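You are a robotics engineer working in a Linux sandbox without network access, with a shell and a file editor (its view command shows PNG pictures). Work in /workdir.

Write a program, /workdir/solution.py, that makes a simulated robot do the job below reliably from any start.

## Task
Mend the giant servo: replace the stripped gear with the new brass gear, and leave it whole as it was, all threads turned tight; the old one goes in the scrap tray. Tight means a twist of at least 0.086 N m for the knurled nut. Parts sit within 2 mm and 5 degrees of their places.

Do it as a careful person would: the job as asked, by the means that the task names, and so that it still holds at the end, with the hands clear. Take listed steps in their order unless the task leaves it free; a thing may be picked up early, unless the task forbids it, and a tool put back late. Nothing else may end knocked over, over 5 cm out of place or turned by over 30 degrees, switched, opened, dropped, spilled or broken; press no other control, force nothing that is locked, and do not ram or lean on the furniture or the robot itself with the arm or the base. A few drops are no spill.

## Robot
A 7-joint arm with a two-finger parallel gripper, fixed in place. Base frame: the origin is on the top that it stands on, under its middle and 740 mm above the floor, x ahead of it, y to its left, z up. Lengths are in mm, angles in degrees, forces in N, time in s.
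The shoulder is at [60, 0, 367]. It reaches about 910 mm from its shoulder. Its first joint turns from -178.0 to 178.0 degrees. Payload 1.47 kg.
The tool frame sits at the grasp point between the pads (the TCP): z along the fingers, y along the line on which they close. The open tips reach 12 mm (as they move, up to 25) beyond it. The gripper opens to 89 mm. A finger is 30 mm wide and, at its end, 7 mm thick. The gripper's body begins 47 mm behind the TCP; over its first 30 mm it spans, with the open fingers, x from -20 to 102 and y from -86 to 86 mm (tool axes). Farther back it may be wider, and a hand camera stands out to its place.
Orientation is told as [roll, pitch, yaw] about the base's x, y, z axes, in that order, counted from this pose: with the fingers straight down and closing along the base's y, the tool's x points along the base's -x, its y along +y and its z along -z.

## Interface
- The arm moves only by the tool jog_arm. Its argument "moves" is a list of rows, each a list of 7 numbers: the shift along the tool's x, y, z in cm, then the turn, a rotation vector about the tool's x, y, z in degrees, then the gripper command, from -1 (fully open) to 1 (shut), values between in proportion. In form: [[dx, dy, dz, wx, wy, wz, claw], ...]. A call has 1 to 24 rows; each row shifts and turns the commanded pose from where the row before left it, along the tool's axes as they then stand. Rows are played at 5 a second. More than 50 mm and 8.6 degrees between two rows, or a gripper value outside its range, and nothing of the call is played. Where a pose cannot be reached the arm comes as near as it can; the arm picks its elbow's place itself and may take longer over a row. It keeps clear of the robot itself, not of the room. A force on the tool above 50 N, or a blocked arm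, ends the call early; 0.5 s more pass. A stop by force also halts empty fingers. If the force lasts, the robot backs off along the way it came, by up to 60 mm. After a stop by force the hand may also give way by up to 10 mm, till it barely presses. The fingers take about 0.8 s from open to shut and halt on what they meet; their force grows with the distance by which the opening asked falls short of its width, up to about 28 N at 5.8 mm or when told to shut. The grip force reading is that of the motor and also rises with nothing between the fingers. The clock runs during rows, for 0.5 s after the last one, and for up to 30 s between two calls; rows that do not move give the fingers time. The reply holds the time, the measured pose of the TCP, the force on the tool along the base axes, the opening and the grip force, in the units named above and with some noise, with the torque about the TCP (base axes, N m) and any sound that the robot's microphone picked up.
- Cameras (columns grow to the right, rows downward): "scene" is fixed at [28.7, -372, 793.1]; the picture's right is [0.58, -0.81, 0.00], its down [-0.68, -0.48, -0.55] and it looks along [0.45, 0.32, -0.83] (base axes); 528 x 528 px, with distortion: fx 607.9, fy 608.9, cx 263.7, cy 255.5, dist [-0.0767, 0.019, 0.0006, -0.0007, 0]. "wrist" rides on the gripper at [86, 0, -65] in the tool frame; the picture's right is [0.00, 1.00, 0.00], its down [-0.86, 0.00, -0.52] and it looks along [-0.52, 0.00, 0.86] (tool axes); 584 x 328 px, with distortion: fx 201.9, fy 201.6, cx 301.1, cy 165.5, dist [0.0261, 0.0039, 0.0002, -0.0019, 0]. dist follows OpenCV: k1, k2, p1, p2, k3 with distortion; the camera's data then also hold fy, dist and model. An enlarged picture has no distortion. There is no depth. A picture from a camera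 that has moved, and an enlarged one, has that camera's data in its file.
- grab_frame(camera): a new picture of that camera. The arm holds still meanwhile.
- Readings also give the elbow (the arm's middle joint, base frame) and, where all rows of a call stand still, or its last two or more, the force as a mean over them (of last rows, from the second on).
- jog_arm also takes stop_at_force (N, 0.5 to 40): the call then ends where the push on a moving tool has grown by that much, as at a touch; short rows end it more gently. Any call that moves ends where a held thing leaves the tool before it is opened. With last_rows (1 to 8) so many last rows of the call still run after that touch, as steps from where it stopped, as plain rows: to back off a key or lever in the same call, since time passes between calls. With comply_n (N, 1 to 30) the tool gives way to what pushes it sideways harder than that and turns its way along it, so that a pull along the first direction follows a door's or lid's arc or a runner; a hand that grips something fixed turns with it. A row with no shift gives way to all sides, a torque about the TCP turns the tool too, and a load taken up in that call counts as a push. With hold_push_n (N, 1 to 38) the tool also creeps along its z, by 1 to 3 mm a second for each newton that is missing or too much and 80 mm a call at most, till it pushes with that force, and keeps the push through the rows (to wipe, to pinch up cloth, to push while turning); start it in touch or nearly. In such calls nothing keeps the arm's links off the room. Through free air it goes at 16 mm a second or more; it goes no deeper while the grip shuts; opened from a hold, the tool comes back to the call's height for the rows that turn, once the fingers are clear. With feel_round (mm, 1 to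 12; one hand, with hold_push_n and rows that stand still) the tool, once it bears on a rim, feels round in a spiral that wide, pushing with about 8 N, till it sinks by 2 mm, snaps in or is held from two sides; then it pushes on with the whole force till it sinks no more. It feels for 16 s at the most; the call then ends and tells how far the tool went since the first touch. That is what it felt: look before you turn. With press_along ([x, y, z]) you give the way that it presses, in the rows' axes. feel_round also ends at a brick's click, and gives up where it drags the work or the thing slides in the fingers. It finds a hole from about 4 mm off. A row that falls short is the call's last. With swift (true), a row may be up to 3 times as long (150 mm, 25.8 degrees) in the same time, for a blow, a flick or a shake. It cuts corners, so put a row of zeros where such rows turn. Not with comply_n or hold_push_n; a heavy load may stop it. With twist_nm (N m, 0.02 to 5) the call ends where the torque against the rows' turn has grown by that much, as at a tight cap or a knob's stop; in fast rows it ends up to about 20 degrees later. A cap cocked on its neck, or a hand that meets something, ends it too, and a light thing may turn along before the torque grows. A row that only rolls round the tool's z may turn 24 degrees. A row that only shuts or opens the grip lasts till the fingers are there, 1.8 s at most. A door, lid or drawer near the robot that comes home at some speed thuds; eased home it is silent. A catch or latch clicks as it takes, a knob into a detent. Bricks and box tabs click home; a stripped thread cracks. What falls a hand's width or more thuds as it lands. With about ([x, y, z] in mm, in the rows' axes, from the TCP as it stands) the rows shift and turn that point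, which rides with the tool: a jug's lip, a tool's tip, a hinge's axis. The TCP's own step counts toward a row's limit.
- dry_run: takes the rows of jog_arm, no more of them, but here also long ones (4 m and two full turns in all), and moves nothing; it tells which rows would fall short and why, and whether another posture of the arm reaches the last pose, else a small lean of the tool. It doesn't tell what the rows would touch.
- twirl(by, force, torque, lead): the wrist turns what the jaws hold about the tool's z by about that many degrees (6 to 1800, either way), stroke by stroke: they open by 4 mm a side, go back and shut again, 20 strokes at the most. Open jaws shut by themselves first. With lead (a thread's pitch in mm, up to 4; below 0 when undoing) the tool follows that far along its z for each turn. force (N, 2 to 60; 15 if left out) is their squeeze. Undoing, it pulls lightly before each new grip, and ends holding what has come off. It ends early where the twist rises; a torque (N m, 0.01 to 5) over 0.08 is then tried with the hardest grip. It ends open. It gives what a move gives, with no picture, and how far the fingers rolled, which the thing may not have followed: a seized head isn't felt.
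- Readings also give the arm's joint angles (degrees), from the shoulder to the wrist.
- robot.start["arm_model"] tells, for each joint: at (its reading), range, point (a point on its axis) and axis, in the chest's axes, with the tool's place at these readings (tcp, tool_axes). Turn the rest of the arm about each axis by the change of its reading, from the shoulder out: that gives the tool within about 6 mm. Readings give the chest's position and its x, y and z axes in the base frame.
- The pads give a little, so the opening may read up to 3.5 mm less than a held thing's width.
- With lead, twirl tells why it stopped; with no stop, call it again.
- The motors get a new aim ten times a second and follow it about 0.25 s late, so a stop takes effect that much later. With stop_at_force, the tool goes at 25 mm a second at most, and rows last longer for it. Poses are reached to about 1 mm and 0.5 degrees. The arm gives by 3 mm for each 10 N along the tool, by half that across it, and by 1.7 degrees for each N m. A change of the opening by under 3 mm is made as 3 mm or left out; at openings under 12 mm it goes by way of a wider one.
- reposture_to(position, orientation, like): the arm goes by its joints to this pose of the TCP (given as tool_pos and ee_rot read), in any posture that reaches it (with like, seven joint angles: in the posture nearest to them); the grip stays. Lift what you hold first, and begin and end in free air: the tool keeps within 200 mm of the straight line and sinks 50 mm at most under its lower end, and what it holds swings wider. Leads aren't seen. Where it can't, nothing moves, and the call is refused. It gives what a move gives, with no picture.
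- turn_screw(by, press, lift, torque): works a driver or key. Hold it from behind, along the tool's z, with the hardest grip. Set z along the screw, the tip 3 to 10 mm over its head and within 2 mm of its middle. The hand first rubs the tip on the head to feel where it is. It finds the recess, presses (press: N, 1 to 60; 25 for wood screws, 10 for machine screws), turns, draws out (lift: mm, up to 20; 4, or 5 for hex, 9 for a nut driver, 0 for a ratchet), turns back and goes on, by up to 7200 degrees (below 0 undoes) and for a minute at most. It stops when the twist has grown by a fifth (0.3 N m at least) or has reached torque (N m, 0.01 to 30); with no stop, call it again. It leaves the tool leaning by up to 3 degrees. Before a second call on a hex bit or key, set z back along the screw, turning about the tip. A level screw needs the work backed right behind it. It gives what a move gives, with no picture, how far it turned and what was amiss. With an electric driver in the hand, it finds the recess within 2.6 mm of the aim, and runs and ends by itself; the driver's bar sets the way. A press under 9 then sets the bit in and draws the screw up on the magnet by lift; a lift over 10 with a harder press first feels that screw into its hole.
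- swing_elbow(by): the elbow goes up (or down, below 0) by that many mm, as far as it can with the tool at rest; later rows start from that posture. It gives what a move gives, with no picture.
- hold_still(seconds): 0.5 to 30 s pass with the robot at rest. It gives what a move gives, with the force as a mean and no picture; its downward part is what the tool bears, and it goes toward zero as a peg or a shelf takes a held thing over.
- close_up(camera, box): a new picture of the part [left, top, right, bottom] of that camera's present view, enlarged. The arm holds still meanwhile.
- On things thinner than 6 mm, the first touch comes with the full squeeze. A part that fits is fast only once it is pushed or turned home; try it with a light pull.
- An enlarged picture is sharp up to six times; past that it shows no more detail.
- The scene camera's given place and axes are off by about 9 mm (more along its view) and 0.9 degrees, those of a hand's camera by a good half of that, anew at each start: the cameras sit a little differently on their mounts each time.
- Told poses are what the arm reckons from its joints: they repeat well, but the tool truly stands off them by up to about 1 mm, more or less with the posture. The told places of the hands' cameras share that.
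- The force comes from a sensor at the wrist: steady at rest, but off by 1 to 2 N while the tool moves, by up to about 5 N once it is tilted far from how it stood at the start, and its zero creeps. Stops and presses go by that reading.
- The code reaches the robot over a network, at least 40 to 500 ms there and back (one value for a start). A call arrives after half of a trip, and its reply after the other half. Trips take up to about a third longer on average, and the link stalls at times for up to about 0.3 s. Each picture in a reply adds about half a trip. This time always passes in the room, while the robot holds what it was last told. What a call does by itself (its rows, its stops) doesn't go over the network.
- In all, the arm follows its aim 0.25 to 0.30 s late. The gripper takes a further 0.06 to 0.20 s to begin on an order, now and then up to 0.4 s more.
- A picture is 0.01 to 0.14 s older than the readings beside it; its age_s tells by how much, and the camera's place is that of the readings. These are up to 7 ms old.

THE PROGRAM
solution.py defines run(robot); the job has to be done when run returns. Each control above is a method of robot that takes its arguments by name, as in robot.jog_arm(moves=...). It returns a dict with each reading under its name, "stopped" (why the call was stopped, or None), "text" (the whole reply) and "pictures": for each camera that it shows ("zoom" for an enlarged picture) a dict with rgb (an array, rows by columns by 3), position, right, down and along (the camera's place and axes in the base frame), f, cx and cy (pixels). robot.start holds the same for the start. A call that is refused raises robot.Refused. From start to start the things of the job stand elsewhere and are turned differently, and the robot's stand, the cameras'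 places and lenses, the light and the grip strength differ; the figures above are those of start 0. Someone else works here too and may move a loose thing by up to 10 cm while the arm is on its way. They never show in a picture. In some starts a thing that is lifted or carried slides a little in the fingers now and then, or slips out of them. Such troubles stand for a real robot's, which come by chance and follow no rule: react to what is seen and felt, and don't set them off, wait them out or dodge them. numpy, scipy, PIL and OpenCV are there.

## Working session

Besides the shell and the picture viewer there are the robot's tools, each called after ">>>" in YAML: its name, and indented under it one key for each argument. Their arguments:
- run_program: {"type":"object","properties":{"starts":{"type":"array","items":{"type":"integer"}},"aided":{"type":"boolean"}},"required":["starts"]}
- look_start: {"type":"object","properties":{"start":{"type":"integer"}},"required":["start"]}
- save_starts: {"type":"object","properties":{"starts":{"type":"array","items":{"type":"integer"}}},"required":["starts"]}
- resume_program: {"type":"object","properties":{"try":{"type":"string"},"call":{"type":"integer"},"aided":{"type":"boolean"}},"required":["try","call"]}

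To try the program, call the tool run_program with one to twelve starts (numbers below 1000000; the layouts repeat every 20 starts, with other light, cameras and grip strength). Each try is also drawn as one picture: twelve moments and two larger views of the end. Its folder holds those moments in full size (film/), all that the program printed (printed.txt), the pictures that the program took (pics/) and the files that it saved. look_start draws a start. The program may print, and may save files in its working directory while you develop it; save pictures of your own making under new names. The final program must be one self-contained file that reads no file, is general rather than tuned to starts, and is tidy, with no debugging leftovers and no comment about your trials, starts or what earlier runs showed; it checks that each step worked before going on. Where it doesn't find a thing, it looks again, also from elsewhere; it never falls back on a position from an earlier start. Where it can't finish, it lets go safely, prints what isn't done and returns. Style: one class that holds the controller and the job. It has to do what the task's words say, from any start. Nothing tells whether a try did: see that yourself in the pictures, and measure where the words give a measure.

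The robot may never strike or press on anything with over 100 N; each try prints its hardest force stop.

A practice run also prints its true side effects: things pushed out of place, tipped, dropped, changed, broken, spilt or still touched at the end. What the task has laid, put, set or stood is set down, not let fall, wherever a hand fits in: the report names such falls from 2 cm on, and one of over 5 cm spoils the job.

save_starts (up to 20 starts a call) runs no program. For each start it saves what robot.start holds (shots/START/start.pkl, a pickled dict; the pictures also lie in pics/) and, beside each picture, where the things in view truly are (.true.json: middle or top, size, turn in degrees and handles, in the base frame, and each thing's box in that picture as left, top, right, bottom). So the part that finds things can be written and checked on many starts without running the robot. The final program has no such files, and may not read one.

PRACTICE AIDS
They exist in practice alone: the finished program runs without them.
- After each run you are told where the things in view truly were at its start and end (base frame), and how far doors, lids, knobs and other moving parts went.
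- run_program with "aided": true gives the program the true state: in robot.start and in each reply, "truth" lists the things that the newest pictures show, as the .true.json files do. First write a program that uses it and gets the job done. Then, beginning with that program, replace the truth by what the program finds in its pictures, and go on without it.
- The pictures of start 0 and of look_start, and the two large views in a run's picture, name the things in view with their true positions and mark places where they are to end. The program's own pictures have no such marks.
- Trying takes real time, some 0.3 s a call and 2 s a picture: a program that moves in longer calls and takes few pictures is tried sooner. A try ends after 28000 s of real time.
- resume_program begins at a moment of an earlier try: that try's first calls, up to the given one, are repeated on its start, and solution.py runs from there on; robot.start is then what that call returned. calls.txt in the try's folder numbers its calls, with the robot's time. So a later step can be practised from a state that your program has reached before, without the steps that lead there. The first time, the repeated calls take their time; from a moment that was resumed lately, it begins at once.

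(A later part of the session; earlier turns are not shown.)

```bash
cd /workdir; ls; wc -l main.py; cat build.sh; cat dev.py; cat xrun.py
```

```text
__pycache__
brief.py
build.sh
d1.py
d2.py
dev.py
e1.py
e2.py
e3.py
e4.py
e5.py
edit1.py
edit2.py
edit3.py
edit4.py
edlib.py
g1.py
g2.py
ik.py
last.sh
lg.sh
lib0.py
logs.py
main.py
main_v1.py
main_v2.py
main_v3.py
main_v4.py
main_v5.py
mont.py
my
ov.py
pics
r1.py
r2.py
r3.py
r4.py
r5.py
r6.py
r7.py
r8.py
runs
shots
show.py
slips.py
solution.py
start0
t1.py
t10.py
t11.py
t12.py
t13.py
t14.py
t15.py
t16.py
t17.py
t18.py
t19.py
t2.py
t20.py
t21.py
t22.py
t3.py
t4.py
t5.py
t6.py
t7.py
t8.py
t9.py
tools.py
v.sh
v0.py
vis.py
x1.py
xrun.py
1275 main.py
# build.sh [driver]  -> solution.py with dev logging;  build.sh final -> clean file
if [ "$1" = final ]; then grep -v '# DEV$' main.py > solution.py; else cat main.py dev.py ${1:-xrun.py} > solution.py; fi
python3 -m py_compile solution.py


import time as _time
_T0 = _time.time()
def _fmt(a):
    if isinstance(a, np.ndarray) and a.shape == (4, 4):
        return '[%.2f %.2f %.2f | %.1f t%.1f]' % (*a[:3, 3], yaw_of(a), tilt_of(a))
    if isinstance(a, np.ndarray):
        return str(np.round(a, 2).tolist())
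    if isinstance(a, (float, np.floating)):
        return '%.3f' % a
    return str(a)
def note(*a):
    with open('log.txt', 'a') as f:
        print(*map(_fmt, a), file=f)
class Spy:
    def __init__(s, r):
        s._r = r; s.start = r.start; s.Refused = r.Refused; s.n = 0; s.truth = {}; s.see(r.start)
    def see(s, r):
        for t in r.get('truth') or []:
            if 'centre' in t:
                k = (t['centre'], t['yaw'], t['tilt'])
                if s.truth.get(t['name'], {}).get('k') != k:
                    note('        T', t['name'], *k)
                s.truth[t['name']] = dict(t, k=k)
    def __getattr__(s, name):
        def call(**kw):
            r = getattr(s._r, name)(**kw); s.n += 1
            if 'tool_pos' in r and name not in ('grab_frame',):
                ex = {k: v for k, v in r.items() if k in ('heard', 'the tool went since the first touch', 'fingers rolled')}
                o = {k: v for k, v in kw.items() if k != 'moves'}
                note('    #%d' % s.n, r['time'], name[:3], len(kw.get('moves', ())), o or '', r['tool_pos'], r['ee_rot'], 'F', r.get('mean force', r['wrist_force']), 'Tz', r['wrist_torque'][2],
                     'gap', r['finger_gap'], r['finger_force'], 'J7', r['joint angles'][6], 'E', r['elbow'][2], ex or '', (r['stopped'] or '')[:110], 'SHORT' if 'short' in r['text'] else '')
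            else:
                note('    #%d' % s.n, name, kw.get('camera', ''), 'real %.0f' % (_time.time() - _T0), r['text'][:300] if name == 'dry_run' else '')
            s.see(r)
            return r
        return call

def run(robot):
    ServoMender(Spy(robot)).mend()
```

```bash
cd /workdir; sed -n 1,420p main.py
```

```text
"""Mend the giant servo: open it, swap the stripped gear for the brass one, and close it again.

Lengths are in mm and angles in degrees. A pose is a 4 x 4 matrix in the base frame. A part's
own frame lies in its underside, on its bore. The servo's frame lies on the table under the
threaded post, with x toward the motor gear.
"""
from contextlib import suppress
from types import SimpleNamespace as Record

import cv2
import numpy as np
from numpy.linalg import inv, norm
from scipy.optimize import least_squares, minimize
from scipy.spatial.transform import Rotation

CRUISE = 135.0      # tool height at which a held part clears the servo
HIGH = 300.0        # tool height at which the fingers clear all that stands on the table
JAW_TRAVEL = 89.0
FINGER_REACH = 25.0
STROKE = 150.0      # the wrist turns the nut between plus and minus this angle
PITCH = 0.7
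TIGHT = 0.086       # N m
TRIES = 10
LEANS = (-28, 68)   # how far the hand can lean, camera down or up, with its fingers at the table
SURE = 0.4          # share of a part's edges that must be seen in a wide search
LIKELY = 0.3        # where the part is expected, or is seen from several sides
FAINT = 0.18        # and where nothing better turns up


# ---------------------------------------------------------------------------------- geometry

def frame(place=(0, 0, 0), turn=(0, 0, 0)):
    pose = np.eye(4)
    pose[:3, :3] = Rotation.from_rotvec(np.array(turn, float), degrees=True).as_matrix()
    pose[:3, 3] = place
    return pose


def upright(x, y, z, yaw=0.0):
    return frame((x, y, z), (0, 0, yaw))


def hand_at(x, y, z, yaw, lean=0.0):
    """The tool with its fingers straight down, or leaning about the line on which they close."""
    return upright(x, y, z, yaw) @ frame(turn=(0, 180 + lean, 0))


def raised(pose, by):
    return frame((0, 0, by)) @ pose


def apply(pose, points):
    return np.asarray(points) @ pose[:3, :3].T + pose[:3, 3]


def turn_of(pose):
    return Rotation.from_matrix(pose[:3, :3]).as_rotvec(degrees=True)


def yaw_of(pose):
    return np.degrees(np.arctan2(-pose[0, 1], pose[1, 1]))


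def tilt_of(pose):
    return np.degrees(np.arccos(np.clip(pose[2, 2], -1, 1)))


def wrap(angle, period=360.0):
    return (angle + period / 2) % period - period / 2


def polar(radius, angle):
    return np.stack([radius * np.cos(np.radians(angle)), radius * np.sin(np.radians(angle))], -1)


def grid(xs, ys, zs):
    return np.stack(np.meshgrid(xs, ys, zs), -1).reshape(-1, 3).astype(float)


def spread(reach, step):
    return np.arange(-np.ceil(reach / step), np.ceil(reach / step) + 1) * step


# ------------------------------------------------------------------------------------ shapes
# A shape is a set of edge elements, each a pair of points close together on an edge.

def outline(corners, z, step):
    corners = np.vstack([corners, corners[:1]])
    run = np.concatenate([[0], np.cumsum(norm(np.diff(corners, axis=0), axis=1))])
    count = max(4, round(run[-1] / step))
    at = (np.arange(count)[:, None] + [0.45, 0.55]) * run[-1] / count
    return np.dstack([np.interp(at, run, corners[:, 0]), np.interp(at, run, corners[:, 1]), np.full_like(at, z)])


def ring(radius, z, step, centre=(0, 0)):
    return outline(polar(radius, np.arange(0, 360, 2)) + centre, z, step)


def oblong(back, front, side, z, step):
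    return outline(np.array([[back, -side], [front, -side], [front, side], [back, side]]), z, step)


def teeth(count, radius, z, slope):
    """The flanks of a gear's teeth, one tooth on the x axis."""
    angles = (np.arange(count)[:, None, None] + np.outer([-1, 1], [0.26 + slope / 10, 0.26 - slope / 10]))
    flanks = polar(np.array([radius - 0.07, radius + 0.07]), angles * 360 / count).reshape(-1, 2, 2)
    return np.dstack([flanks, np.full(flanks.shape[:2], z)])


def layer(low, high, size, toothed=False):
    """A slice of a part between two heights: round with this radius, or with these corners."""
    corners = polar(size, np.arange(0, 360, 15)) if np.isscalar(size) else np.array(size, float)
    sides = np.roll(corners, -1, 0) - corners
    normals = sides[:, ::-1] * [1, -1] / norm(sides, axis=1)[:, None]
    return Record(low=low, high=high, corners=corners, toothed=toothed, normals=normals, bounds=(corners * normals).sum(1))


def bore(radius, height):
    return np.vstack([ring(radius, 0, 0.5), ring(radius, height, 0.5)])


def hull(part):
    return np.array([(*corner, z) for one in part.layers for corner in one.corners for z in (one.low, one.high)])


def waist(part):
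    """The middle of a part's widest layer."""
    widest = max(part.layers, key=lambda one: one.corners.max())
    return np.array([part.grip[0], 0, (widest.low + widest.high) / 2])


def resting(part, tilt):
    """The pose of a part that lies tilted on the table, with its middle over the origin."""
    pose = frame(turn=(tilt, 0, 0)) @ frame((-part.grip[0], 0, -part.height / 2))
    return raised(pose, -apply(pose, hull(part))[:, 2].min())


def uprights(places, low, high, step):
    """Edges along a part's axis at these places."""
    count = max(1, round((high - low) / step))
    heights = low + (np.arange(count)[:, None] + [0.45, 0.55]) * (high - low) / count
    return np.array([[(*place, z) for z in pair] for place in places for pair in heights])


def visible_edges(part, eye, sharp):
    """The edges of a part as seen from a point in its frame; teeth are grooves when sharp, else a plain rim."""
    step = max(1.0, part.radius / 14)
    edges = [part.holes]
    for one in part.layers:
        if sharp and one.toothed:
            edges.append(uprights(1.04 * outline(one.corners, 0, step)[:, 0, :2], one.low, one.high, np.inf))
        else:
            across = one.corners @ [-eye[1], eye[0]]
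            edges += [outline(one.corners, one.low, step), outline(one.corners, one.high, step),
                      uprights(one.corners[[across.argmin(), across.argmax()]], one.low, one.high, step)]
    edges = np.vstack(edges)
    rays = (eye - edges[:, :1]) / norm(eye)
    probes = edges[:, :1] + rays * np.geomspace(0.7, 2 * part.radius + 8, 16)[:, None]
    hidden = [((probes[..., :2] @ one.normals.T < one.bounds - 0.2).all(-1)
               & (probes[..., 2] > one.low) & (probes[..., 2] < one.high)).any(1) for one in part.layers]
    return edges[~np.any(hidden, 0)]


HORN_HOLES = polar(12.42, np.arange(0, 360, 30))

# edges: what shows from above. layers, holes: its solid form. tilts: the ways that it can lie.
# period: the turn after which it looks the same. width: its size between the jaws. grip: the tool's place in
# its frame. seat: its place in the servo's frame. entry: the height over the seat at which its bore begins to
# guide it. colour: its red and blue tint and its brightness against the table. grain: the search's coarseness.
NUT = Record(name='knurled nut', edges=np.vstack([ring(7.6, 11, 0.8), ring(2.32, 11, 0.3)]),
             layers=[layer(0, 3, 5.3), layer(3, 11, 7.6)], holes=bore(2.32, 11), tilts=(0, 90, 180),
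             period=0, radius=8, height=11, width=15.3, grip=(0, 0, 27), seat=(0, 0, 82), entry=8,
             colour=(-0.1, 0.25, 0), grain=0.3)
HORN = Record(name='horn', edges=np.vstack([ring(15.87, 8, 1.5)] + [ring(0.77, 8, 0.8, at) for at in HORN_HOLES]),
              layers=[layer(0, 3, 6.6), layer(3, 8, 15.9)], holes=bore(3.4, 8), tilts=(0, 90, 180),
              period=30, radius=16, height=8, width=31.9, grip=(0, 0, 26.5), seat=(0, 0, 74), entry=16,
              colour=(0.8, 0.2, 0), grain=0.3)
COVER = Record(name='gear cover',
               edges=np.vstack([oblong(-14.8, 47, 16, 25, 2.5), ring(8.85, 27, 3), ring(4.55, 27, 1)]),
               layers=[layer(0, 25, [(-14.8, -16), (47, -16), (47, 16), (-14.8, 16)]), layer(25, 27, 8.85)],
               holes=np.vstack([oblong(-12.8, 45, 14, 0, 2.5), ring(4.55, 27, 1)]), tilts=(0, 90, -90, 180),
               period=360, radius=36, height=27, width=33.0, grip=(16, 0, 29), seat=(0, 0, 46), entry=22,
               colour=(-0.1, 0.25, -1.0), grain=0.7)
OUTPUT = Record(name='output gear',
                edges=np.vstack([ring(2.2, 31, 0.5), ring(2.97, 31, 0.7), teeth(34, 12.13, 15.8, 0.1)]),
                layers=[layer(0, 11, 5.7), layer(11, 15.8, 12.2, True), layer(15.8, 25, 4), layer(25, 31, 3.35)],
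                holes=bore(2.2, 31), tilts=(0, 58, 90, 119, 180),
                period=360 / 34, radius=13, height=31, width=24.1, grip=(0, 0, 27.5), seat=(0, 0, 49), entry=41,
                colour=(-0.1, 0.25, 0), grain=0.3)
STRIPPED = Record(name='stripped gear',
                  edges=np.vstack([ring(1.62, 16, 0.6), teeth(11, 3.5, 16, 0.1), teeth(11, 3.9, 16, 0.1)]),
                  layers=[layer(0, 4.5, 3.4), layer(4.5, 9.25, 10.1, True), layer(9.25, 16, 3.7, True)],
                  holes=bore(1.62, 16), tilts=(0, 32, 90, 133, 180),
                  period=360 / 11, radius=11, height=16, width=20.3, grip=(0, 0, 30), seat=(17.1, 0, 49), entry=19,
                  colour=(-0.07, 0.17, 0), grain=0.3)
BRASS = Record(**{**vars(STRIPPED), 'name': 'brass gear', 'colour': (0.05, -0.45, 0)})
PARTS = (NUT, HORN, COVER, OUTPUT, STRIPPED, BRASS)
HOUSING = Record(edges=np.vstack([oblong(-14.8, 47, 16, 71, 2), oblong(-48, 80, 37.5, 5.7, 4)]),
                 period=360, radius=50, height=72, grain=1.0)
TAB = Record(edges=np.vstack([oblong(-5.9, 4, 13, 0, 1), ring(2.5, 0.8, 0.8, (0, 7.1)), ring(2.5, 0.8, 0.8, (0, -7.1))]),
             period=0, radius=14, height=0, grain=0.3)
PLATE_BOX = ((-48, -37.5, -9), (80, 37.5, 6))
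SERVO_BOXES = (PLATE_BOX, ((-36, -17, -9), (68, 17, 73)), ((-11, -11, -9), (11, 11, 94)))
# What parts may lie on. level: the height of its outline. low, high: the bounds of its tint.
TRAY = Record(name='scrap tray', size=(110, 85), level=14, floor=4, low=(-1.2, -0.4), high=(-0.25, 0.3),
              boxes=[((x, -42, 0), (x + 6, 42, 25)) for x in (-55, 49)]
              + [((-55, y, 0), (55, y + 6, 25)) for y in (-42, 36)])
BOARD = Record(name='pin board', size=(170, 50), level=7, floor=8, low=(0.085, -0.2), high=(0.35, 0.1),
               boxes=[((-85, -25, 0), (85, 25, 8))] + [((x - 4, -4, 0), (x + 4, 4, 17)) for x in (-60, -20, 20, 60)])
THREAD_START = 4.2  # the loose nut rests this far over its seat


# ------------------------------------------------------------------------------------ vision

def new_view(picture, correction):
    axes = Rotation.from_matrix(np.stack([picture['right'], picture['down'], picture['along']], 1))
    told = frame(picture['position'], axes.as_rotvec(degrees=True))
    return Record(light=np.log(picture['rgb'].astype(np.float32) + 12), told=told, pose=told @ correction,
                  focal=np.array([picture['f'], picture.get('fy', picture['f'])]),
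                  centre=np.array([picture['cx'], picture['cy']]), lens=picture.get('dist'), fields={})


def project(view, points):
    local = (np.asarray(points) - view.pose[:3, 3]) @ view.pose[:3, :3]
    flat = local[..., :2] / np.maximum(local[..., 2:], 1e-3)
    if view.lens is not None:
        k1, k2, p1, p2 = view.lens[:4]
        square = np.minimum((flat ** 2).sum(-1, keepdims=True), 4.0)
        flat = flat * (1 + k1 * square + k2 * square ** 2 + 2 * (flat @ [p2, p1])[..., None]) + square * [p2, p1]
    return flat * view.focal + view.centre


def on_level(view, pixels, z):
    """Where the rays through these pixels meet the height z."""
    flat = (np.asarray(pixels, float) - view.centre) / view.focal
    if view.lens is not None:
        flat = cv2.undistortPoints(flat.reshape(-1, 1, 2), np.eye(3), np.array(view.lens, float)).reshape(flat.shape)
    rays = np.concatenate([flat, np.ones_like(flat[..., :1])], -1) @ view.pose[:3, :3].T
    return view.pose[:3, 3] + rays * (z - view.pose[2, 3]) / rays[..., 2:]


def footprints(view):
    """Where each pixel's ray meets the table."""
    return on_level(view, np.dstack(np.indices(view.light.shape[:2])[::-1]), 0)


def finger_zone(view):
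    """The rows of a wide wrist view that the fingers reach into."""
    return np.arange(len(view.light))[:, None] > 0.58 * len(view.light)


def scale_at(view, point):
    """Pixels to the mm."""
    return view.focal[0] / max(1.0, (point - view.pose[:3, 3]) @ view.pose[:3, 2])


def sample(image, pixels):
    rows = np.clip(pixels, -9, 9999).astype(np.float32).reshape(-1, pixels.shape[-2], 2)
    values = [cv2.remap(image, rows[k:k + 30000], None, cv2.INTER_LINEAR) for k in range(0, len(rows), 30000)]
    return np.concatenate(values).reshape(pixels.shape[:-1] + image.shape[2:])


def tint(light):
    """Red and blue against green, which shade leaves nearly alone."""
    return light[..., ::2] - light[..., 1:2]


def edge_field(view, blur):
    """Thin edges as vectors at twice their direction, so that dark on light counts like light on dark."""
    if 0 not in view.fields:
        smooth = cv2.GaussianBlur(view.light, (0, 0), 1.0)
        slope = cv2.Sobel(smooth, -1, 1, 0) + 1j * cv2.Sobel(smooth, -1, 0, 1)
        slope = np.take_along_axis(slope, abs(slope).argmax(2)[..., None], 2)[..., 0]
        noise = max(2.5 * np.median(abs(slope)), 0.05)
        thin = cv2.Canny((1000 * slope.real).astype(np.int16), (1000 * slope.imag).astype(np.int16),
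                         1000 * noise, 1500 * noise, L2gradient=True) > 0
        field = thin * np.minimum(1, abs(slope) / (3 * noise)) * np.exp(2j * np.angle(slope))
        view.fields[0] = np.dstack([field.real, field.imag]).astype(np.float32)
    if blur not in view.fields:
        view.fields[blur] = cv2.GaussianBlur(view.fields[0], (0, 0), blur) * np.float32(blur * np.sqrt(2 * np.pi))
    return view.fields[blur]


def match(view, edges, pose, blur, shifts=((0.0, 0.0, 0.0),)):
    """The share of the edges that a view shows, for each shift of the pose."""
    ends = apply(pose, edges)
    along = np.diff(project(view, ends), axis=1)[:, 0]
    twice = 2 * np.arctan2(along[:, 0], -along[:, 1])
    scores = []
    for batch in np.array_split(np.asarray(shifts), len(shifts) // 500 + 1):
        seen = sample(edge_field(view, blur), project(view, ends.mean(1) + batch[:, None]))
        scores.append(seen[..., 0] @ np.cos(twice) + seen[..., 1] @ np.sin(twice))
    return np.concatenate(scores) / len(edges)


def refine(view, shape, pose, free):
    """The best pose near this one, and its match.

    free: what may change; 0 and 1 shift it level, 2 along the line of sight, 3 to 5 turn it about its own axes.
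    """
    top = frame((0, 0, shape.height))
    sight = (pose @ top - view.pose)[:3, 3]
    steps = np.diag(np.repeat([0.25, 15 / shape.radius], 3))
    steps[2, :3] = sight / 100

    def moved(amounts):
        change = amounts @ steps[list(free)]
        return frame(change[:3]) @ pose @ top @ frame(turn=change[3:]) @ inv(top)

    amounts = np.zeros(len(free))
    for blur in (2.5, 1.3):
        simplex = amounts + np.eye(len(free) + 1, len(free), -1)
        best = minimize(lambda trial: trial @ trial / 2000 - match(view, shape.edges, moved(trial), blur)[0], amounts,
                        method='Nelder-Mead', options={'initial_simplex': simplex, 'xatol': 0.03, 'fatol': 0.001})
        amounts = best.x
    return moved(amounts), -best.fun


def locate(view, shape, guess, reach, lifts=(0.0,), swing=180.0):
    """Search a view for a shape: within reach of a guess, at these lifts and turned by up to swing."""
    scale = scale_at(view, apply(guess, (0, 0, shape.height)))
    blur = max(1.3, round(shape.grain * scale, 1))
    step = 1.4 * blur / scale
    shifts = grid(spread(reach, step), spread(reach, step), lifts)
    found = []
    for turn in spread(min(swing, shape.period / 2), np.degrees(1.3 * step / shape.radius)):
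        turned = guess @ upright(0, 0, 0, turn)
        scores = match(view, shape.edges, turned, blur, shifts)
        found.append((scores.max(), frame(shifts[scores.argmax()]) @ turned))
    found.sort(key=lambda entry: -entry[0])
    free = (0, 1, 5) if shape.period else (0, 1)
    return max((refine(view, shape, pose, free) for _, pose in found[:3]), key=lambda entry: entry[1])


def softened(view, point):
    """A view made so coarse that a gear's teeth at this point blend into a rim."""
    by = min(1.0, 1.6 / scale_at(view, point))
    return Record(**{**vars(view), 'light': cv2.resize(view.light, None, fx=by, fy=by, interpolation=cv2.INTER_AREA),
                     'focal': view.focal * by, 'centre': (view.centre + 0.5) * by - 0.5, 'fields': {}})


def lie_of(views, part, place, levels):
    """The likeliest of the ways that a part can lie near a place on one of these levels, and its match."""
    unit = max(1.0, part.radius / 18)
    soft = [(softened(view, np.array([*place, levels[0]])), False) for view in views]

    def search(looks, tilt, base, shifts, turns, blur):
        found, rest = [], resting(part, tilt)
        for turn in turns / unit if tilt % 180 or part is COVER else [0]:
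            pose, scores = base @ upright(0, 0, 0, turn) @ rest, []
            for view, sharp in looks:
                edges = visible_edges(part, apply(inv(pose), view.pose[:3, 3]), sharp)
                pixels = max(1, round(blur * unit * scale_at(view, base[:3, 3])))
                scores.append((match(view, edges, pose, pixels, shifts) - 0.15) * np.sqrt(len(edges)) / 10)
            scores = np.mean(scores, 0)
            found.append((frame(shifts[scores.argmax()]) @ pose @ inv(rest), scores.max()))
        return max(found, key=lambda entry: entry[1])

    wide, fine, found = spread(14, 1) * unit, spread(1.6, 0.4) * unit, []
    for tilt in part.tilts:
        base, _ = search(soft, tilt, upright(*place, 0), grid(wide, wide, levels), np.arange(0, 360 * unit, 15), 0.6)
        base, score = search(soft + [(view, True) for view in views], tilt, base,
                             grid(fine, fine, spread(2, 1)), spread(12, 4), 0.4)
        found.append((base @ resting(part, tilt), score))
    return max(found, key=lambda entry: entry[1])


def red_spots(view):
    """Red things of the horn's size, each with how much its surroundings look like a wooden top."""
    red, blue = np.moveaxis(tint(view.light), 2, 0)
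    mask = cv2.morphologyEx(((red > 0.55) & (blue > -0.35)).astype(np.uint8), cv2.MORPH_CLOSE, np.ones((3, 3)))
    _, _, boxes, centres = cv2.connectedComponentsWithStats(mask)
    around = np.c_[polar(np.repeat([50, 70, 90], 36), np.arange(108) * 10), np.full(108, -40)]
    spots = []
    for box, centre in zip(boxes[1:], centres[1:]):
        place = on_level(view, centre, 80)
        if 18 < max(box[2:4]) / scale_at(view, place) < 60 and 200 < norm(place[:2]) < 850:
            spots.append((np.median(sample(red - blue, project(view, place + around))), place))
    return spots


def inside(pose, box, points, margin=0.0):
    local = apply(inv(pose), points)
    return ((local > np.subtract(box[0], margin)) & (local < np.add(box[1], margin))).all(-1)


def disc(radius):
    return cv2.getStructuringElement(cv2.MORPH_ELLIPSE, (2 * int(radius) + 1,) * 2)


def tinted(colour, thing):
    """Where a colour, taken against the table's, is that of the tray or the pin board."""
    return ((colour[..., :2] > thing.low) & (colour[..., :2] < thing.high)).all(-1) & (colour[..., 2] > -1.5)


def likeness(colour, part):
    """About 1 where a colour, taken against the table's, is that of a part."""
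    like = np.minimum(colour @ part.colour / norm(part.colour) ** 2, 1.2) * ~tinted(colour, TRAY)
    return like.astype(np.float32)


def hand_points(gap):
    """Points on the fingers, under the gripper's body and along the wrist's slim side, in the tool's frame."""
    fingers = [grid(np.linspace(-17, 17, 7), np.outer([-1, 1], gap / 2 + np.linspace(-3, 9 + 0.8 * up, 4)).ravel(),
                    [FINGER_REACH - up]) for up in (0, 12, 24, 40)]
    wrist = [grid([-28 if up < 100 else -55], spread(60 if up < 190 else 100, 20), [-up]) for up in range(60, 320, 18)]
    return np.vstack(fingers), grid(np.linspace(-28, 110, 11), np.linspace(-94, 94, 13), [-45]), np.vstack(wrist)


# --------------------------------------------------------------------------------------- job

class ServoMender:
    """Drives the arm and the wrist camera through the repair."""

    def __init__(self, robot):
        self.robot = robot
        self.claw = -1.0
        self.sounds = ''
        self.bias = np.eye(4)   # takes the tool's readings to the frame in which the camera's place is told
        self.take(robot.start)
```

```bash
cd /workdir; sed -n 420,850p main.py
```

```text
        self.take(robot.start)
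        self.correction = np.eye(4)
        self.camera = new_view(robot.start['pictures']['wrist'], self.correction)
        self.mount = inv(self.tool) @ self.camera.told
        self.servo = None       # the servo's frame
        self.survey = []        # wide views from high up
        self.table = None       # the table's colour
        self.tab = None         # a mounting tab in the servo's frame, as a landmark
        self.seats = {part.name: frame(part.seat) for part in PARTS}
        self.stands = {}        # where the tray and the pin board were last seen
        self.blocked = []       # places and yaws at which the hand did not get down
        self.poses = {}         # where each part was last seen
        self.part = None        # the part in the fingers
        self.held = None        # its pose in the tool's frame
        self.overhead = None    # the view in which a part was last found

    # ------------------------------------------------------------------------------- motion

    def take(self, reply):
        """Keep the readings of a reply."""
        self.reply = reply
        turn = Rotation.from_euler('xyz', reply['ee_rot'], degrees=True).as_rotvec(degrees=True)
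        self.tool = self.bias @ frame(reply['tool_pos'], turn) @ hand_at(0, 0, 0, 0)
        self.sounds += str(reply.get('heard', ''))

    def jog(self, rows, **options):
        """Play rows of a shift (mm) and a turn; false if the arm stopped early."""
        moves = [[float(v) for v in (*np.divide(row[:3], 10), *row[3:], self.claw)] for row in rows]
        for first in range(0, len(moves), 24):
            self.take(self.robot.jog_arm(moves=moves[first:first + 24], **options))
            if self.part and (self.reply['finger_gap'] < 3 or self.emptied()):
                self.lose()
            if self.reply['stopped']:
                return False
        return True

    def emptied(self):
        return 'left the tool' in (self.reply['stopped'] or '')

    def lose(self):
        """The part has left the pads: note where, and get the fingers clear of it."""
        part = self.part
        self.remember(part, self.tool @ self.held)
        self.let_go(part)
        self.rise_to(max(CRUISE, self.tool[2, 3]), 10)
        raise RuntimeError(f'the {part.name} slipped out of the fingers')

    def rest(self):
        self.take(self.robot.hold_still(seconds=0.5))

    def set_jaws(self, gap):
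        self.claw = float(np.clip(1 - 2 * gap / JAW_TRAVEL, -1, 1))

    def grip(self, gap):
        self.set_jaws(gap)
        self.jog([np.zeros(6)])

    def wrist_angle(self):
        return self.reply['joint angles'][6]

    def move(self, goal, step=40.0, **options):
        """Go straight to a pose, rolling whichever way the wrist allows; false if stopped."""
        start, change = self.tool, inv(self.tool) @ goal
        swing = wrap(np.degrees(np.arctan2(goal[1, 3], goal[0, 3]) - np.arctan2(start[1, 3], start[0, 3])))
        roll = yaw_of(change)
        if abs(self.wrist_angle() + swing + roll) > 180:
            roll -= 360 * np.sign(self.wrist_angle() + swing + roll)
        lean = turn_of(upright(0, 0, 0, -roll) @ change)
        count = int(max(norm(change[:3, 3]) / step, (abs(roll) + norm(lean)) / 8.4)) + 1
        way = [frame(share * change[:3, 3], (0, 0, share * roll)) @ frame(turn=share * lean)
               for share in np.linspace(0, 1, count + 1)]
        steps = [inv(before) @ after for before, after in zip(way, way[1:])]
        if self.jog([(*row[:3, 3], *turn_of(row)) for row in steps], **options):
            return True
        return self.emptied() and self.move(goal, step, **options)

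    def rise_to(self, height, step=30.0, **options):
        return self.move(raised(self.tool, height - self.tool[2, 3]), step, **options)

    def travel(self, goal):
        """Go to a pose by way of a safe height."""
        level = max(CRUISE, goal[2, 3])
        if self.tool[2, 3] < CRUISE - 5:
            self.rise_to(CRUISE)
        self.move(raised(goal, level - goal[2, 3]))
        if goal[2, 3] < level:
            self.move(goal, 25)

    def raise_elbow(self):
        self.take(self.robot.swing_elbow(by=200))

    def lean_to(self, lean):
        """Lean the hand where it is, in stages, keeping the elbow up and so clear of the things round it."""
        place, yaw = self.tool[:3, 3], yaw_of(self.tool)
        now = np.degrees(np.arcsin(self.tool[2, 0]))
        for stage in np.linspace(now, lean, int((abs(lean - now) + 20) / 24) + 1)[1:]:
            self.move(hand_at(*place, yaw, stage))
            self.raise_elbow()

    def withdraw(self):
        """Rise to the cruising height and stand the hand straight."""
        self.rise_to(max(CRUISE, self.tool[2, 3]))
        self.lean_to(0)

    def roll(self, angle, step=23.0, **options):
        """Turn about the tool's own axis; false if stopped."""
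        count = int(abs(angle) / step) + 1
        return self.jog([(0, 0, 0, 0, 0, angle / count)] * count, **options)

    # ------------------------------------------------------------------------------ looking

    def wide(self):
        return new_view(self.robot.grab_frame(camera='wrist')['pictures']['wrist'], self.correction)

    def zoom(self, point, half):
        """An enlarged wrist view that shows at least half (mm) on all sides of a point."""
        self.camera.pose = self.tool @ self.mount @ self.correction
        size = np.array(self.camera.light.shape[1::-1], float)
        box = size * np.clip(half * scale_at(self.camera, point) / size[1], 1 / 12, 0.49)
        middle = np.clip(project(self.camera, point), box, size - box)
        reply = self.robot.close_up(camera='wrist', box=[float(v) for v in (*(middle - box), *(middle + box))])
        return new_view(reply['pictures']['zoom'], self.correction)

    def horn_guesses(self):
        """Places where the horn may be, the likeliest first; then more, as the wrist camera looks round."""
        start = raised(self.tool, max(0, HIGH + 50 - self.tool[2, 3]))
        views = [new_view(self.robot.start['pictures'][name], np.eye(4)) for name in ('scene', 'wrist')]
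        for wrist in (0, 120, -120, None):
            spots = sorted((spot for view in views for spot in red_spots(view)), key=lambda spot: -spot[0])
            yield from (place for _, place in spots[:3])
            if wrist is not None:
                self.move(start, 20, stop_at_force=10)
                self.roll(wrist - self.wrist_angle(), 8, stop_at_force=10)
                views = [new_view(self.robot.grab_frame(camera='scene')['pictures']['scene'], np.eye(4)), self.wide()]

    def find_servo(self):
        """Find the horn, then the way that the servo's housing lies under it."""
        for x, y, _ in self.horn_guesses():
            facing = np.degrees(np.arctan2(y, x)) + 180
            yaw = facing + np.clip(wrap(yaw_of(self.tool) - facing), -150, 150)
            self.move(hand_at(x, y, HIGH, yaw), 20, stop_at_force=10)
            view = self.zoom(np.array([x, y, 82]), 40)
            spots = [place for _, place in red_spots(view) if norm(place[:2] - (x, y)) < 45] or [(x, y, 80)]
            sights = [on_level(view, project(view, spots[0]), 80 + lift) for lift in spread(24, 6)]
            horn, score = max((locate(view, HORN, upright(*(sight - [0, 0, 6])), 7) for sight in sights),
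                              key=lambda entry: entry[1])
            note('horn', horn, score)  # DEV
            if score < SURE:
                continue
            horn, _ = refine(view, HORN, horn, (0, 1, 2, 5))
            self.calibrate([(view, horn, 0.6)])
            x, y = self.poses[HORN.name][:2, 3]
            self.servo, score = locate(self.zoom(np.array([x, y, 40]), 85), HOUSING, upright(x, y, 0), 3)
            note('housing', self.servo, score)  # DEV
            if score > 0.25:
                return view, horn
        raise RuntimeError('the servo was not found')

    def calibrate(self, sightings):
        """Fit the camera's true mounting and the horn's place to sightings: (view, horn as seen, its doubt)."""
        holes = np.c_[HORN_HOLES, np.full(12, HORN.height)]
        pixels = [project(view, apply(horn, holes)) for view, horn, _ in sightings]

        def errors(values):
            model = apply(upright(*values[6:8], HORN.seat[2], values[8]), holes)
            terms = [values[:3] / 5, values[3:6] / 0.8]
            for (view, _, doubt), seen in zip(sightings, pixels):
                trial = Record(**{**vars(view), 'pose': view.told @ frame(values[:3], values[3:6])})
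                off = (on_level(trial, seen, model[0, 2]) - model)[:, :2]
                terms += [off.mean(0) / doubt, (off - off.mean(0)).ravel() * 2 / doubt]
            return np.concatenate(terms)

        last = sightings[-1][1]
        values = least_squares(errors, [0] * 6 + [*last[:2, 3], yaw_of(last)]).x
        note('calib', values, norm(errors(values)))  # DEV
        self.correction = frame(values[:3], values[3:6])
        self.poses[HORN.name] = upright(*values[6:8], HORN.seat[2], values[8])

    def align(self, stations):
        """Fit the camera's told mounting and the bias of the readings to pairs of tool and camera poses."""
        rows = np.vstack([np.c_[tool[:3, :3], np.eye(3, 2)] for tool, _ in stations])
        values = np.linalg.lstsq(rows, np.hstack([(told - tool)[:3, 3] for tool, told in stations]), rcond=None)[0]
        turns = Rotation.from_matrix([(inv(tool) @ told)[:3, :3] for tool, told in stations])
        self.mount = frame(values[:3], turns.mean().as_rotvec(degrees=True))
        self.bias = frame((*values[3:], 0))
        self.tool = self.bias @ self.tool
        note('align', values)  # DEV

    def work_yaw(self):
        """The hand's yaw at the servo: jaws across the housing, wrist near the middle of its range."""
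        outward = self.servo[:2, 0] @ self.servo[:2, 3] > 0
        return yaw_of(self.servo) + 180 * outward

    def get_bearings(self):
        """Find the servo, survey the table round it and calibrate the camera on the horn's holes."""
        sightings, stations = [(*self.find_servo(), 0.6)], []
        for wrist in np.sign(self.wrist_angle()) * np.array([120, -120, 0]):
            self.roll(wrist - self.wrist_angle())
            self.survey.append(self.wide())
        for height, roll, doubt in ((175, 0, 0.3), (118, 0, 0.15), (118, 100, 0.1), (118, -200, 0.1), (118, 100, 0.15)):
            horn = self.poses[HORN.name]
            if roll:
                self.roll(roll)
            else:
                self.move(hand_at(*horn[:2, 3], height, self.work_yaw()), 30)
            self.rest()
            reach = 18 if len(sightings) < 2 else 7
            view = self.zoom(apply(horn, (0, 0, 8)), 17 + reach)
            stations.append((self.tool, view.told))
            seen, score = locate(view, HORN, horn, reach, (-8, -4, 0, 4, 8), 4)
            note('sight', seen, score)  # DEV
            if score > SURE:
                sightings.append((view, refine(view, HORN, seen, range(6))[0], doubt))
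                self.calibrate(sightings)
        if len(sightings) < 5:
            raise RuntimeError('the horn could not be measured')
        self.align(stations)
        for view in self.survey:
            view.pose = view.told @ self.correction
        post = self.poses[HORN.name][:2, 3]
        self.servo = upright(*post, 0, yaw_of(self.servo))
        outward = abs(wrap(self.work_yaw() - yaw_of(self.servo))) > 90
        tab = upright(53.5, 0, 34.5) if outward else upright(-21.5, 0, 34.5, 180)
        near = self.zoom(apply(self.servo @ tab, (0, 0, 0)), 22)
        self.move(hand_at(*post, 175, self.work_yaw()))
        housing, score = refine(self.zoom(apply(self.servo, (16, 0, 50)), 70), HOUSING, self.servo, (0, 1, 5))
        self.servo = upright(*post, 0, yaw_of(housing))
        note('servo', self.servo, score)  # DEV
        tab, score = locate(near, TAB, self.servo @ tab, 3)
        self.tab = inv(self.servo) @ tab
        note('tab', self.tab, score)  # DEV
        self.seats[HORN.name] = inv(self.servo) @ self.poses[HORN.name]
        self.poses = {part.name: self.home(part) for part in PARTS if part is not BRASS}
        around = apply(self.servo, np.c_[polar(np.repeat([70, 95, 120], 36), np.arange(108) * 10), np.zeros(108)])
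        colours = np.vstack([sample(view.light, project(view, around)) for view in self.survey])
        self.table = np.median(colours[colours[:, 1] > np.percentile(colours[:, 1], 40)], 0)
        for view in self.survey:
            self.note_stands(view)
        spots = sorted((spot for view in self.survey for spot in self.spots(view, BRASS)), key=lambda spot: -spot[0])
        note('table', self.table, 'brass spots', *[np.array([s, *p]) for s, p in spots[:6]])  # DEV
        if spots:
            self.poses[BRASS.name] = upright(*spots[0][1], 0)

    def resight(self):
        """Renew the servo's place by its landmark, since the arm's reckoning shifts with its posture."""
        tab = self.servo @ self.tab
        seen, score = locate(self.zoom(tab[:3, 3], 22), TAB, tab, 2.5)
        note('resight', (seen - tab)[:2, 3], score)  # DEV
        if score > SURE:
            self.servo = seen @ inv(self.tab)

    def home(self, part):
        return self.servo @ self.seats[part.name]

    def remember(self, part, pose):
        """Note where a loose part is, whichever way up."""
        self.poses[part.name] = upright(*apply(pose, waist(part))[:2], 0, yaw_of(pose)) @ frame((-part.grip[0], 0, 0))

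    def neighbours(self, part):
        """The other loose parts, each with the pose of its middle."""
        return [(other, self.poses[other.name] @ frame((other.grip[0], 0, 0))) for other in PARTS
                if other is not part and other.name in self.poses and self.poses[other.name][2, 3] < 20]

    # ---------------------------------------------------------------------------- the table

    def against_table(self, view):
        """Each pixel's red and blue tint and brightness, less the table's."""
        if 'colour' not in view.fields:
            light = cv2.GaussianBlur(view.light, (0, 0), 0.8) - self.table
            view.fields['colour'] = np.dstack([tint(light), light[..., 1]]).astype(np.float32)
        return view.fields['colour']

    def bare(self, view):
        """1 where a view shows the bare table."""
        if 'bare' not in view.fields:
            colour = self.against_table(view)
            mask = (abs(colour[..., :2]) < (0.08, 0.11)).all(2) & (colour[..., 2] > -1.0)
            mask = cv2.morphologyEx(mask.astype(np.float32), cv2.MORPH_CLOSE, disc(1))
            view.fields['bare'] = cv2.morphologyEx(mask, cv2.MORPH_OPEN, disc(2))
        return view.fields['bare']

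    def ground(self, view):
        """1 where a view shows the table, the tray or the pin board."""
        colour = self.against_table(view)
        return np.maximum(self.bare(view), tinted(colour, TRAY) | tinted(colour, BOARD))

    def low(self, view):
        """1 where a view shows what the gripper's body clears: the ground, the servo's plate or the dark floor."""
        if 'low' not in view.fields:
            places, dark = footprints(view), self.against_table(view)[..., 2] < -1
            floor = dark & ~finger_zone(view) & (norm(places[..., :2], axis=2) > 300)
            view.fields['low'] = np.maximum(self.ground(view), floor | inside(self.servo, PLATE_BOX, places, 15))
        return view.fields['low']

    def unseen(self, views, points, mask):
        """The share of each row of points that none of the views shows against this mask of theirs."""
        return 1 - np.max([sample(mask(view), project(view, points)) for view in views], 0).mean(-1)

    def top_view(self, view, image, z):
        """An image of a view laid out on the height z, 1.5 mm to the pixel, and each pixel's place."""
        steps = spread(450, 1.5)
        places = (self.servo[:3, 3] + grid(steps, steps, [z])).reshape(len(steps), len(steps), 3)
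        return sample(image, project(view, places)), places

    def note_stands(self, view):
        """Know the tray and the pin board by colour and size where a view shows them whole; gives those it shows."""
        shown = {}
        for thing in (TRAY, BOARD):
            colour, places = self.top_view(view, self.against_table(view), thing.level)
            mask = cv2.morphologyEx(tinted(colour, thing).astype(np.uint8), cv2.MORPH_OPEN, disc(2))
            for contour in cv2.findContours(mask, cv2.RETR_EXTERNAL, cv2.CHAIN_APPROX_SIMPLE)[0]:
                centre, size, yaw = cv2.minAreaRect(places[contour[:, 0, 1], contour[:, 0, 0], :2].astype(np.float32))
                if max(abs(np.sort(size)[::-1] - thing.size)) < 16:
                    shown[thing.name] = (thing, upright(*centre, 0, yaw + 90 * (size[0] < size[1])))
        note('stands', *[value for name, (_, pose) in shown.items() for value in (name, pose)])  # DEV
        self.stands.update(shown)
        return shown

    def level_at(self, x, y):
        """The height of what a part at this place lies on."""
        for thing, pose in self.stands.values():
            if (abs(apply(inv(pose), (x, y, 0))[:2]) < np.divide(thing.size, 2)).all():
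                return thing.floor
        return PLATE_BOX[1][2] * inside(self.servo, PLATE_BOX, (x, y, 0))

    def spots(self, view, part, before=()):
        """Patches of a part's colour and size in a wide view, as (promise, place); new ones count double."""
        colour = self.against_table(view)
        like = likeness(colour, part) * ~(finger_zone(view) & (colour[..., 2] < -0.8))
        was_free = np.max([sample(self.ground(old), project(old, footprints(view))) for old in before] or 1, 0)
        both, places = self.top_view(view, np.dstack([like * was_free, like / 2]).astype(np.float32), 0.7 * part.height)
        like = cv2.morphologyEx(both, cv2.MORPH_TOPHAT, disc(part.width * 0.75)).max(2)
        like = cv2.GaussianBlur(cv2.morphologyEx(like, cv2.MORPH_OPEN, disc(part.width / 7)), (0, 0), part.width / 8)
        peaks = (like == cv2.dilate(like, disc(12))) & (like > 0.15)
        around = np.c_[polar(part.radius + 25, np.arange(0, 360, 15)), np.zeros(24)]
        found = []
        for place, strength in zip(places[peaks], like[peaks]):
            if self.unseen(self.survey, place * [1, 1, 0] + around, self.ground) < 0.65:
                room = 1.4 - self.unseen([view], place + around, self.ground)
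                found.append((strength * room * self.vacancy(part, place), place[:2]))
        return [spot for spot in found if spot[0] > 0]

    def vacancy(self, part, place):
        """How well a part could lie at a place: not within the servo, and hardly where another part was seen."""
        if inside(self.servo, SERVO_BOXES[1], place):
            return 0.0
        return 0.4 if any(norm(place[:2] - pose[:2, 3]) < other.width / 2 + 3 for other, pose in self.neighbours(part)) else 1.0

    def crowding(self, part, hand, shifts, gap, views):
        """How ill the open hand fits at each of these shifts of its pose; 0 where all is known to be free."""
        fingers, body, wrist = (apply(hand, points) + shifts[:, None] for points in hand_points(gap))
        leaning = tilt_of(hand) < 150
        points = np.concatenate([fingers, body, wrist] if leaning else [fingers, body], 1)
        boxes = [(self.servo, box) for box in SERVO_BOXES]
        boxes += [(pose, box) for thing, pose in self.stands.values() for box in thing.boxes]
        for other, pose in self.neighbours(part):
            half = np.array([other.radius, other.width / 2, 0])
            boxes.append((pose, (-half, half + [0, 0, other.height + self.level_at(*pose[:2, 3])])))
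        hits = sum(inside(pose, box, points, 1.0).sum(1) for pose, box in boxes)
        cost = np.sqrt(hits) + 2 * self.unseen(views, fingers, self.bare) + 5 * self.unseen(self.survey + views, body, self.low)
        return cost + 5 * self.unseen(self.survey, wrist, self.low) if leaning else cost

    def look_over(self, x, y, ahead=0.0, used=()):
        """Bring the hand over a place, or ahead of it so that the camera is, at a yaw with room and not yet used."""
        yaws = yaw_of(self.tool) + np.array([0, 45, -45, 90, -90, 135, -135, 180])
        hands = [hand_at(x, y, CRUISE, yaw) @ frame((-ahead, 0, 0)) for yaw in yaws]
        costs = [self.unseen(self.survey, apply(hand, hand_points(0)[1]), self.low) + 0.02 * k
                 + 0.4 * sum(max(0, 1 - abs(wrap(yaw_of(hand) - yaw)) / 100) for yaw in used)
                 for k, hand in enumerate(hands)]
        self.travel(hands[np.argmin(costs)])

    # ------------------------------------------------------------------------ finding parts

    def guesses(self, part):
        """Where a part was last seen; then what wide views from several places suggest; then the servo's plate."""
        home = self.home(part)
        last = self.poses.get(part.name)
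        if last is not None:
            if not self.on_servo(part, last) and norm((last - home)[:2, 3]) < 30:
                yield home
            yield last
        last = (home if last is None else last)[:2, 3]
        to_origin, tried = frame((-part.grip[0], 0, 0)), []
        for place, turn in ((last, 0), (last, 180), *((home[:2, 3], turn) for turn in (90, -90, 180, 0))):
            self.rise_to(HIGH)
            self.move(hand_at(*place, HIGH, self.work_yaw() + turn) @ frame((-40, 0, 0)))
            view = self.wide()
            self.note_stands(view)
            spots = self.spots(view, part, self.survey)
            spots.sort(key=lambda spot: -spot[0] / np.hypot(180, norm(spot[1] - last)))
            note('spots', *[np.array([s, *p]) for s, p in spots[:6]])  # DEV
            for spot in [spot for _, spot in spots if all(norm(spot - other) > 10 for other in tried)][:3]:
                tried.append(spot)
                yield upright(*spot, 0) @ to_origin
        for place in apply(self.servo, np.vstack([grid(spread(54, 27) + 16, [-28, 28], [0]), grid([-44, 76], [0], [0])])):
            yield upright(*place) @ to_origin

    def on_servo(self, part, pose):
        return norm(pose[:2, 3] - self.home(part)[:2, 3]) < 5 and pose[2, 3] > part.seat[2] - 3

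    def see_on_servo(self, part):
        """The pose of a part on its pin or post, seen from up to three sides; None if it is not there."""
        home, hand = self.home(part), self.tool
        for turn in (0, 50, -50):
            if turn:
                self.move(hand @ upright(0, 0, 0, turn))
            view = self.zoom(apply(home, (*part.grip[:2], 0.7 * part.height)), part.radius + 7)
            pose, score = locate(view, part, home, 0.6, np.arange(-1, 6, 0.4), 3 if part is COVER else 180)
            note('on servo', part.name, pose, score, 'rel', inv(home) @ pose)  # DEV
            if score > LIKELY:
                break
        if turn:
            self.move(hand)
        return pose if score > LIKELY else None

    def credit(self, part, pose, views):
        """From 0 to 1: whether a part could lie in this pose, and whether the views show its colour there."""
        middle = waist(part)
        core = apply(pose, middle + np.c_[polar(0.3 * part.width, np.arange(0, 360, 20)), np.zeros(18)])
        colour = max(likeness(sample(self.against_table(view), project(view, core)), part).mean() for view in views)
        note('colour', colour)  # DEV
        return np.clip(colour / 0.3, 0, 1) * self.vacancy(part, apply(pose, middle))

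    def examine(self, part, guess):
        """How a loose part lies near a guess, and the match; seen from three sides unless it is plainly upright."""
        middle, levels = apply(guess, waist(part)), (0, TRAY.floor, BOARD.floor)
        self.look_over(*middle[:2])
        self.overhead = self.zoom(middle, part.radius + 14)
        views, yaws = [self.overhead], [yaw_of(self.tool)]
        standing, score = locate(self.overhead, part, guess, 36 if part is COVER else 13, (0, 7))
        pose, fit = lie_of(views, part, middle[:2], levels)
```

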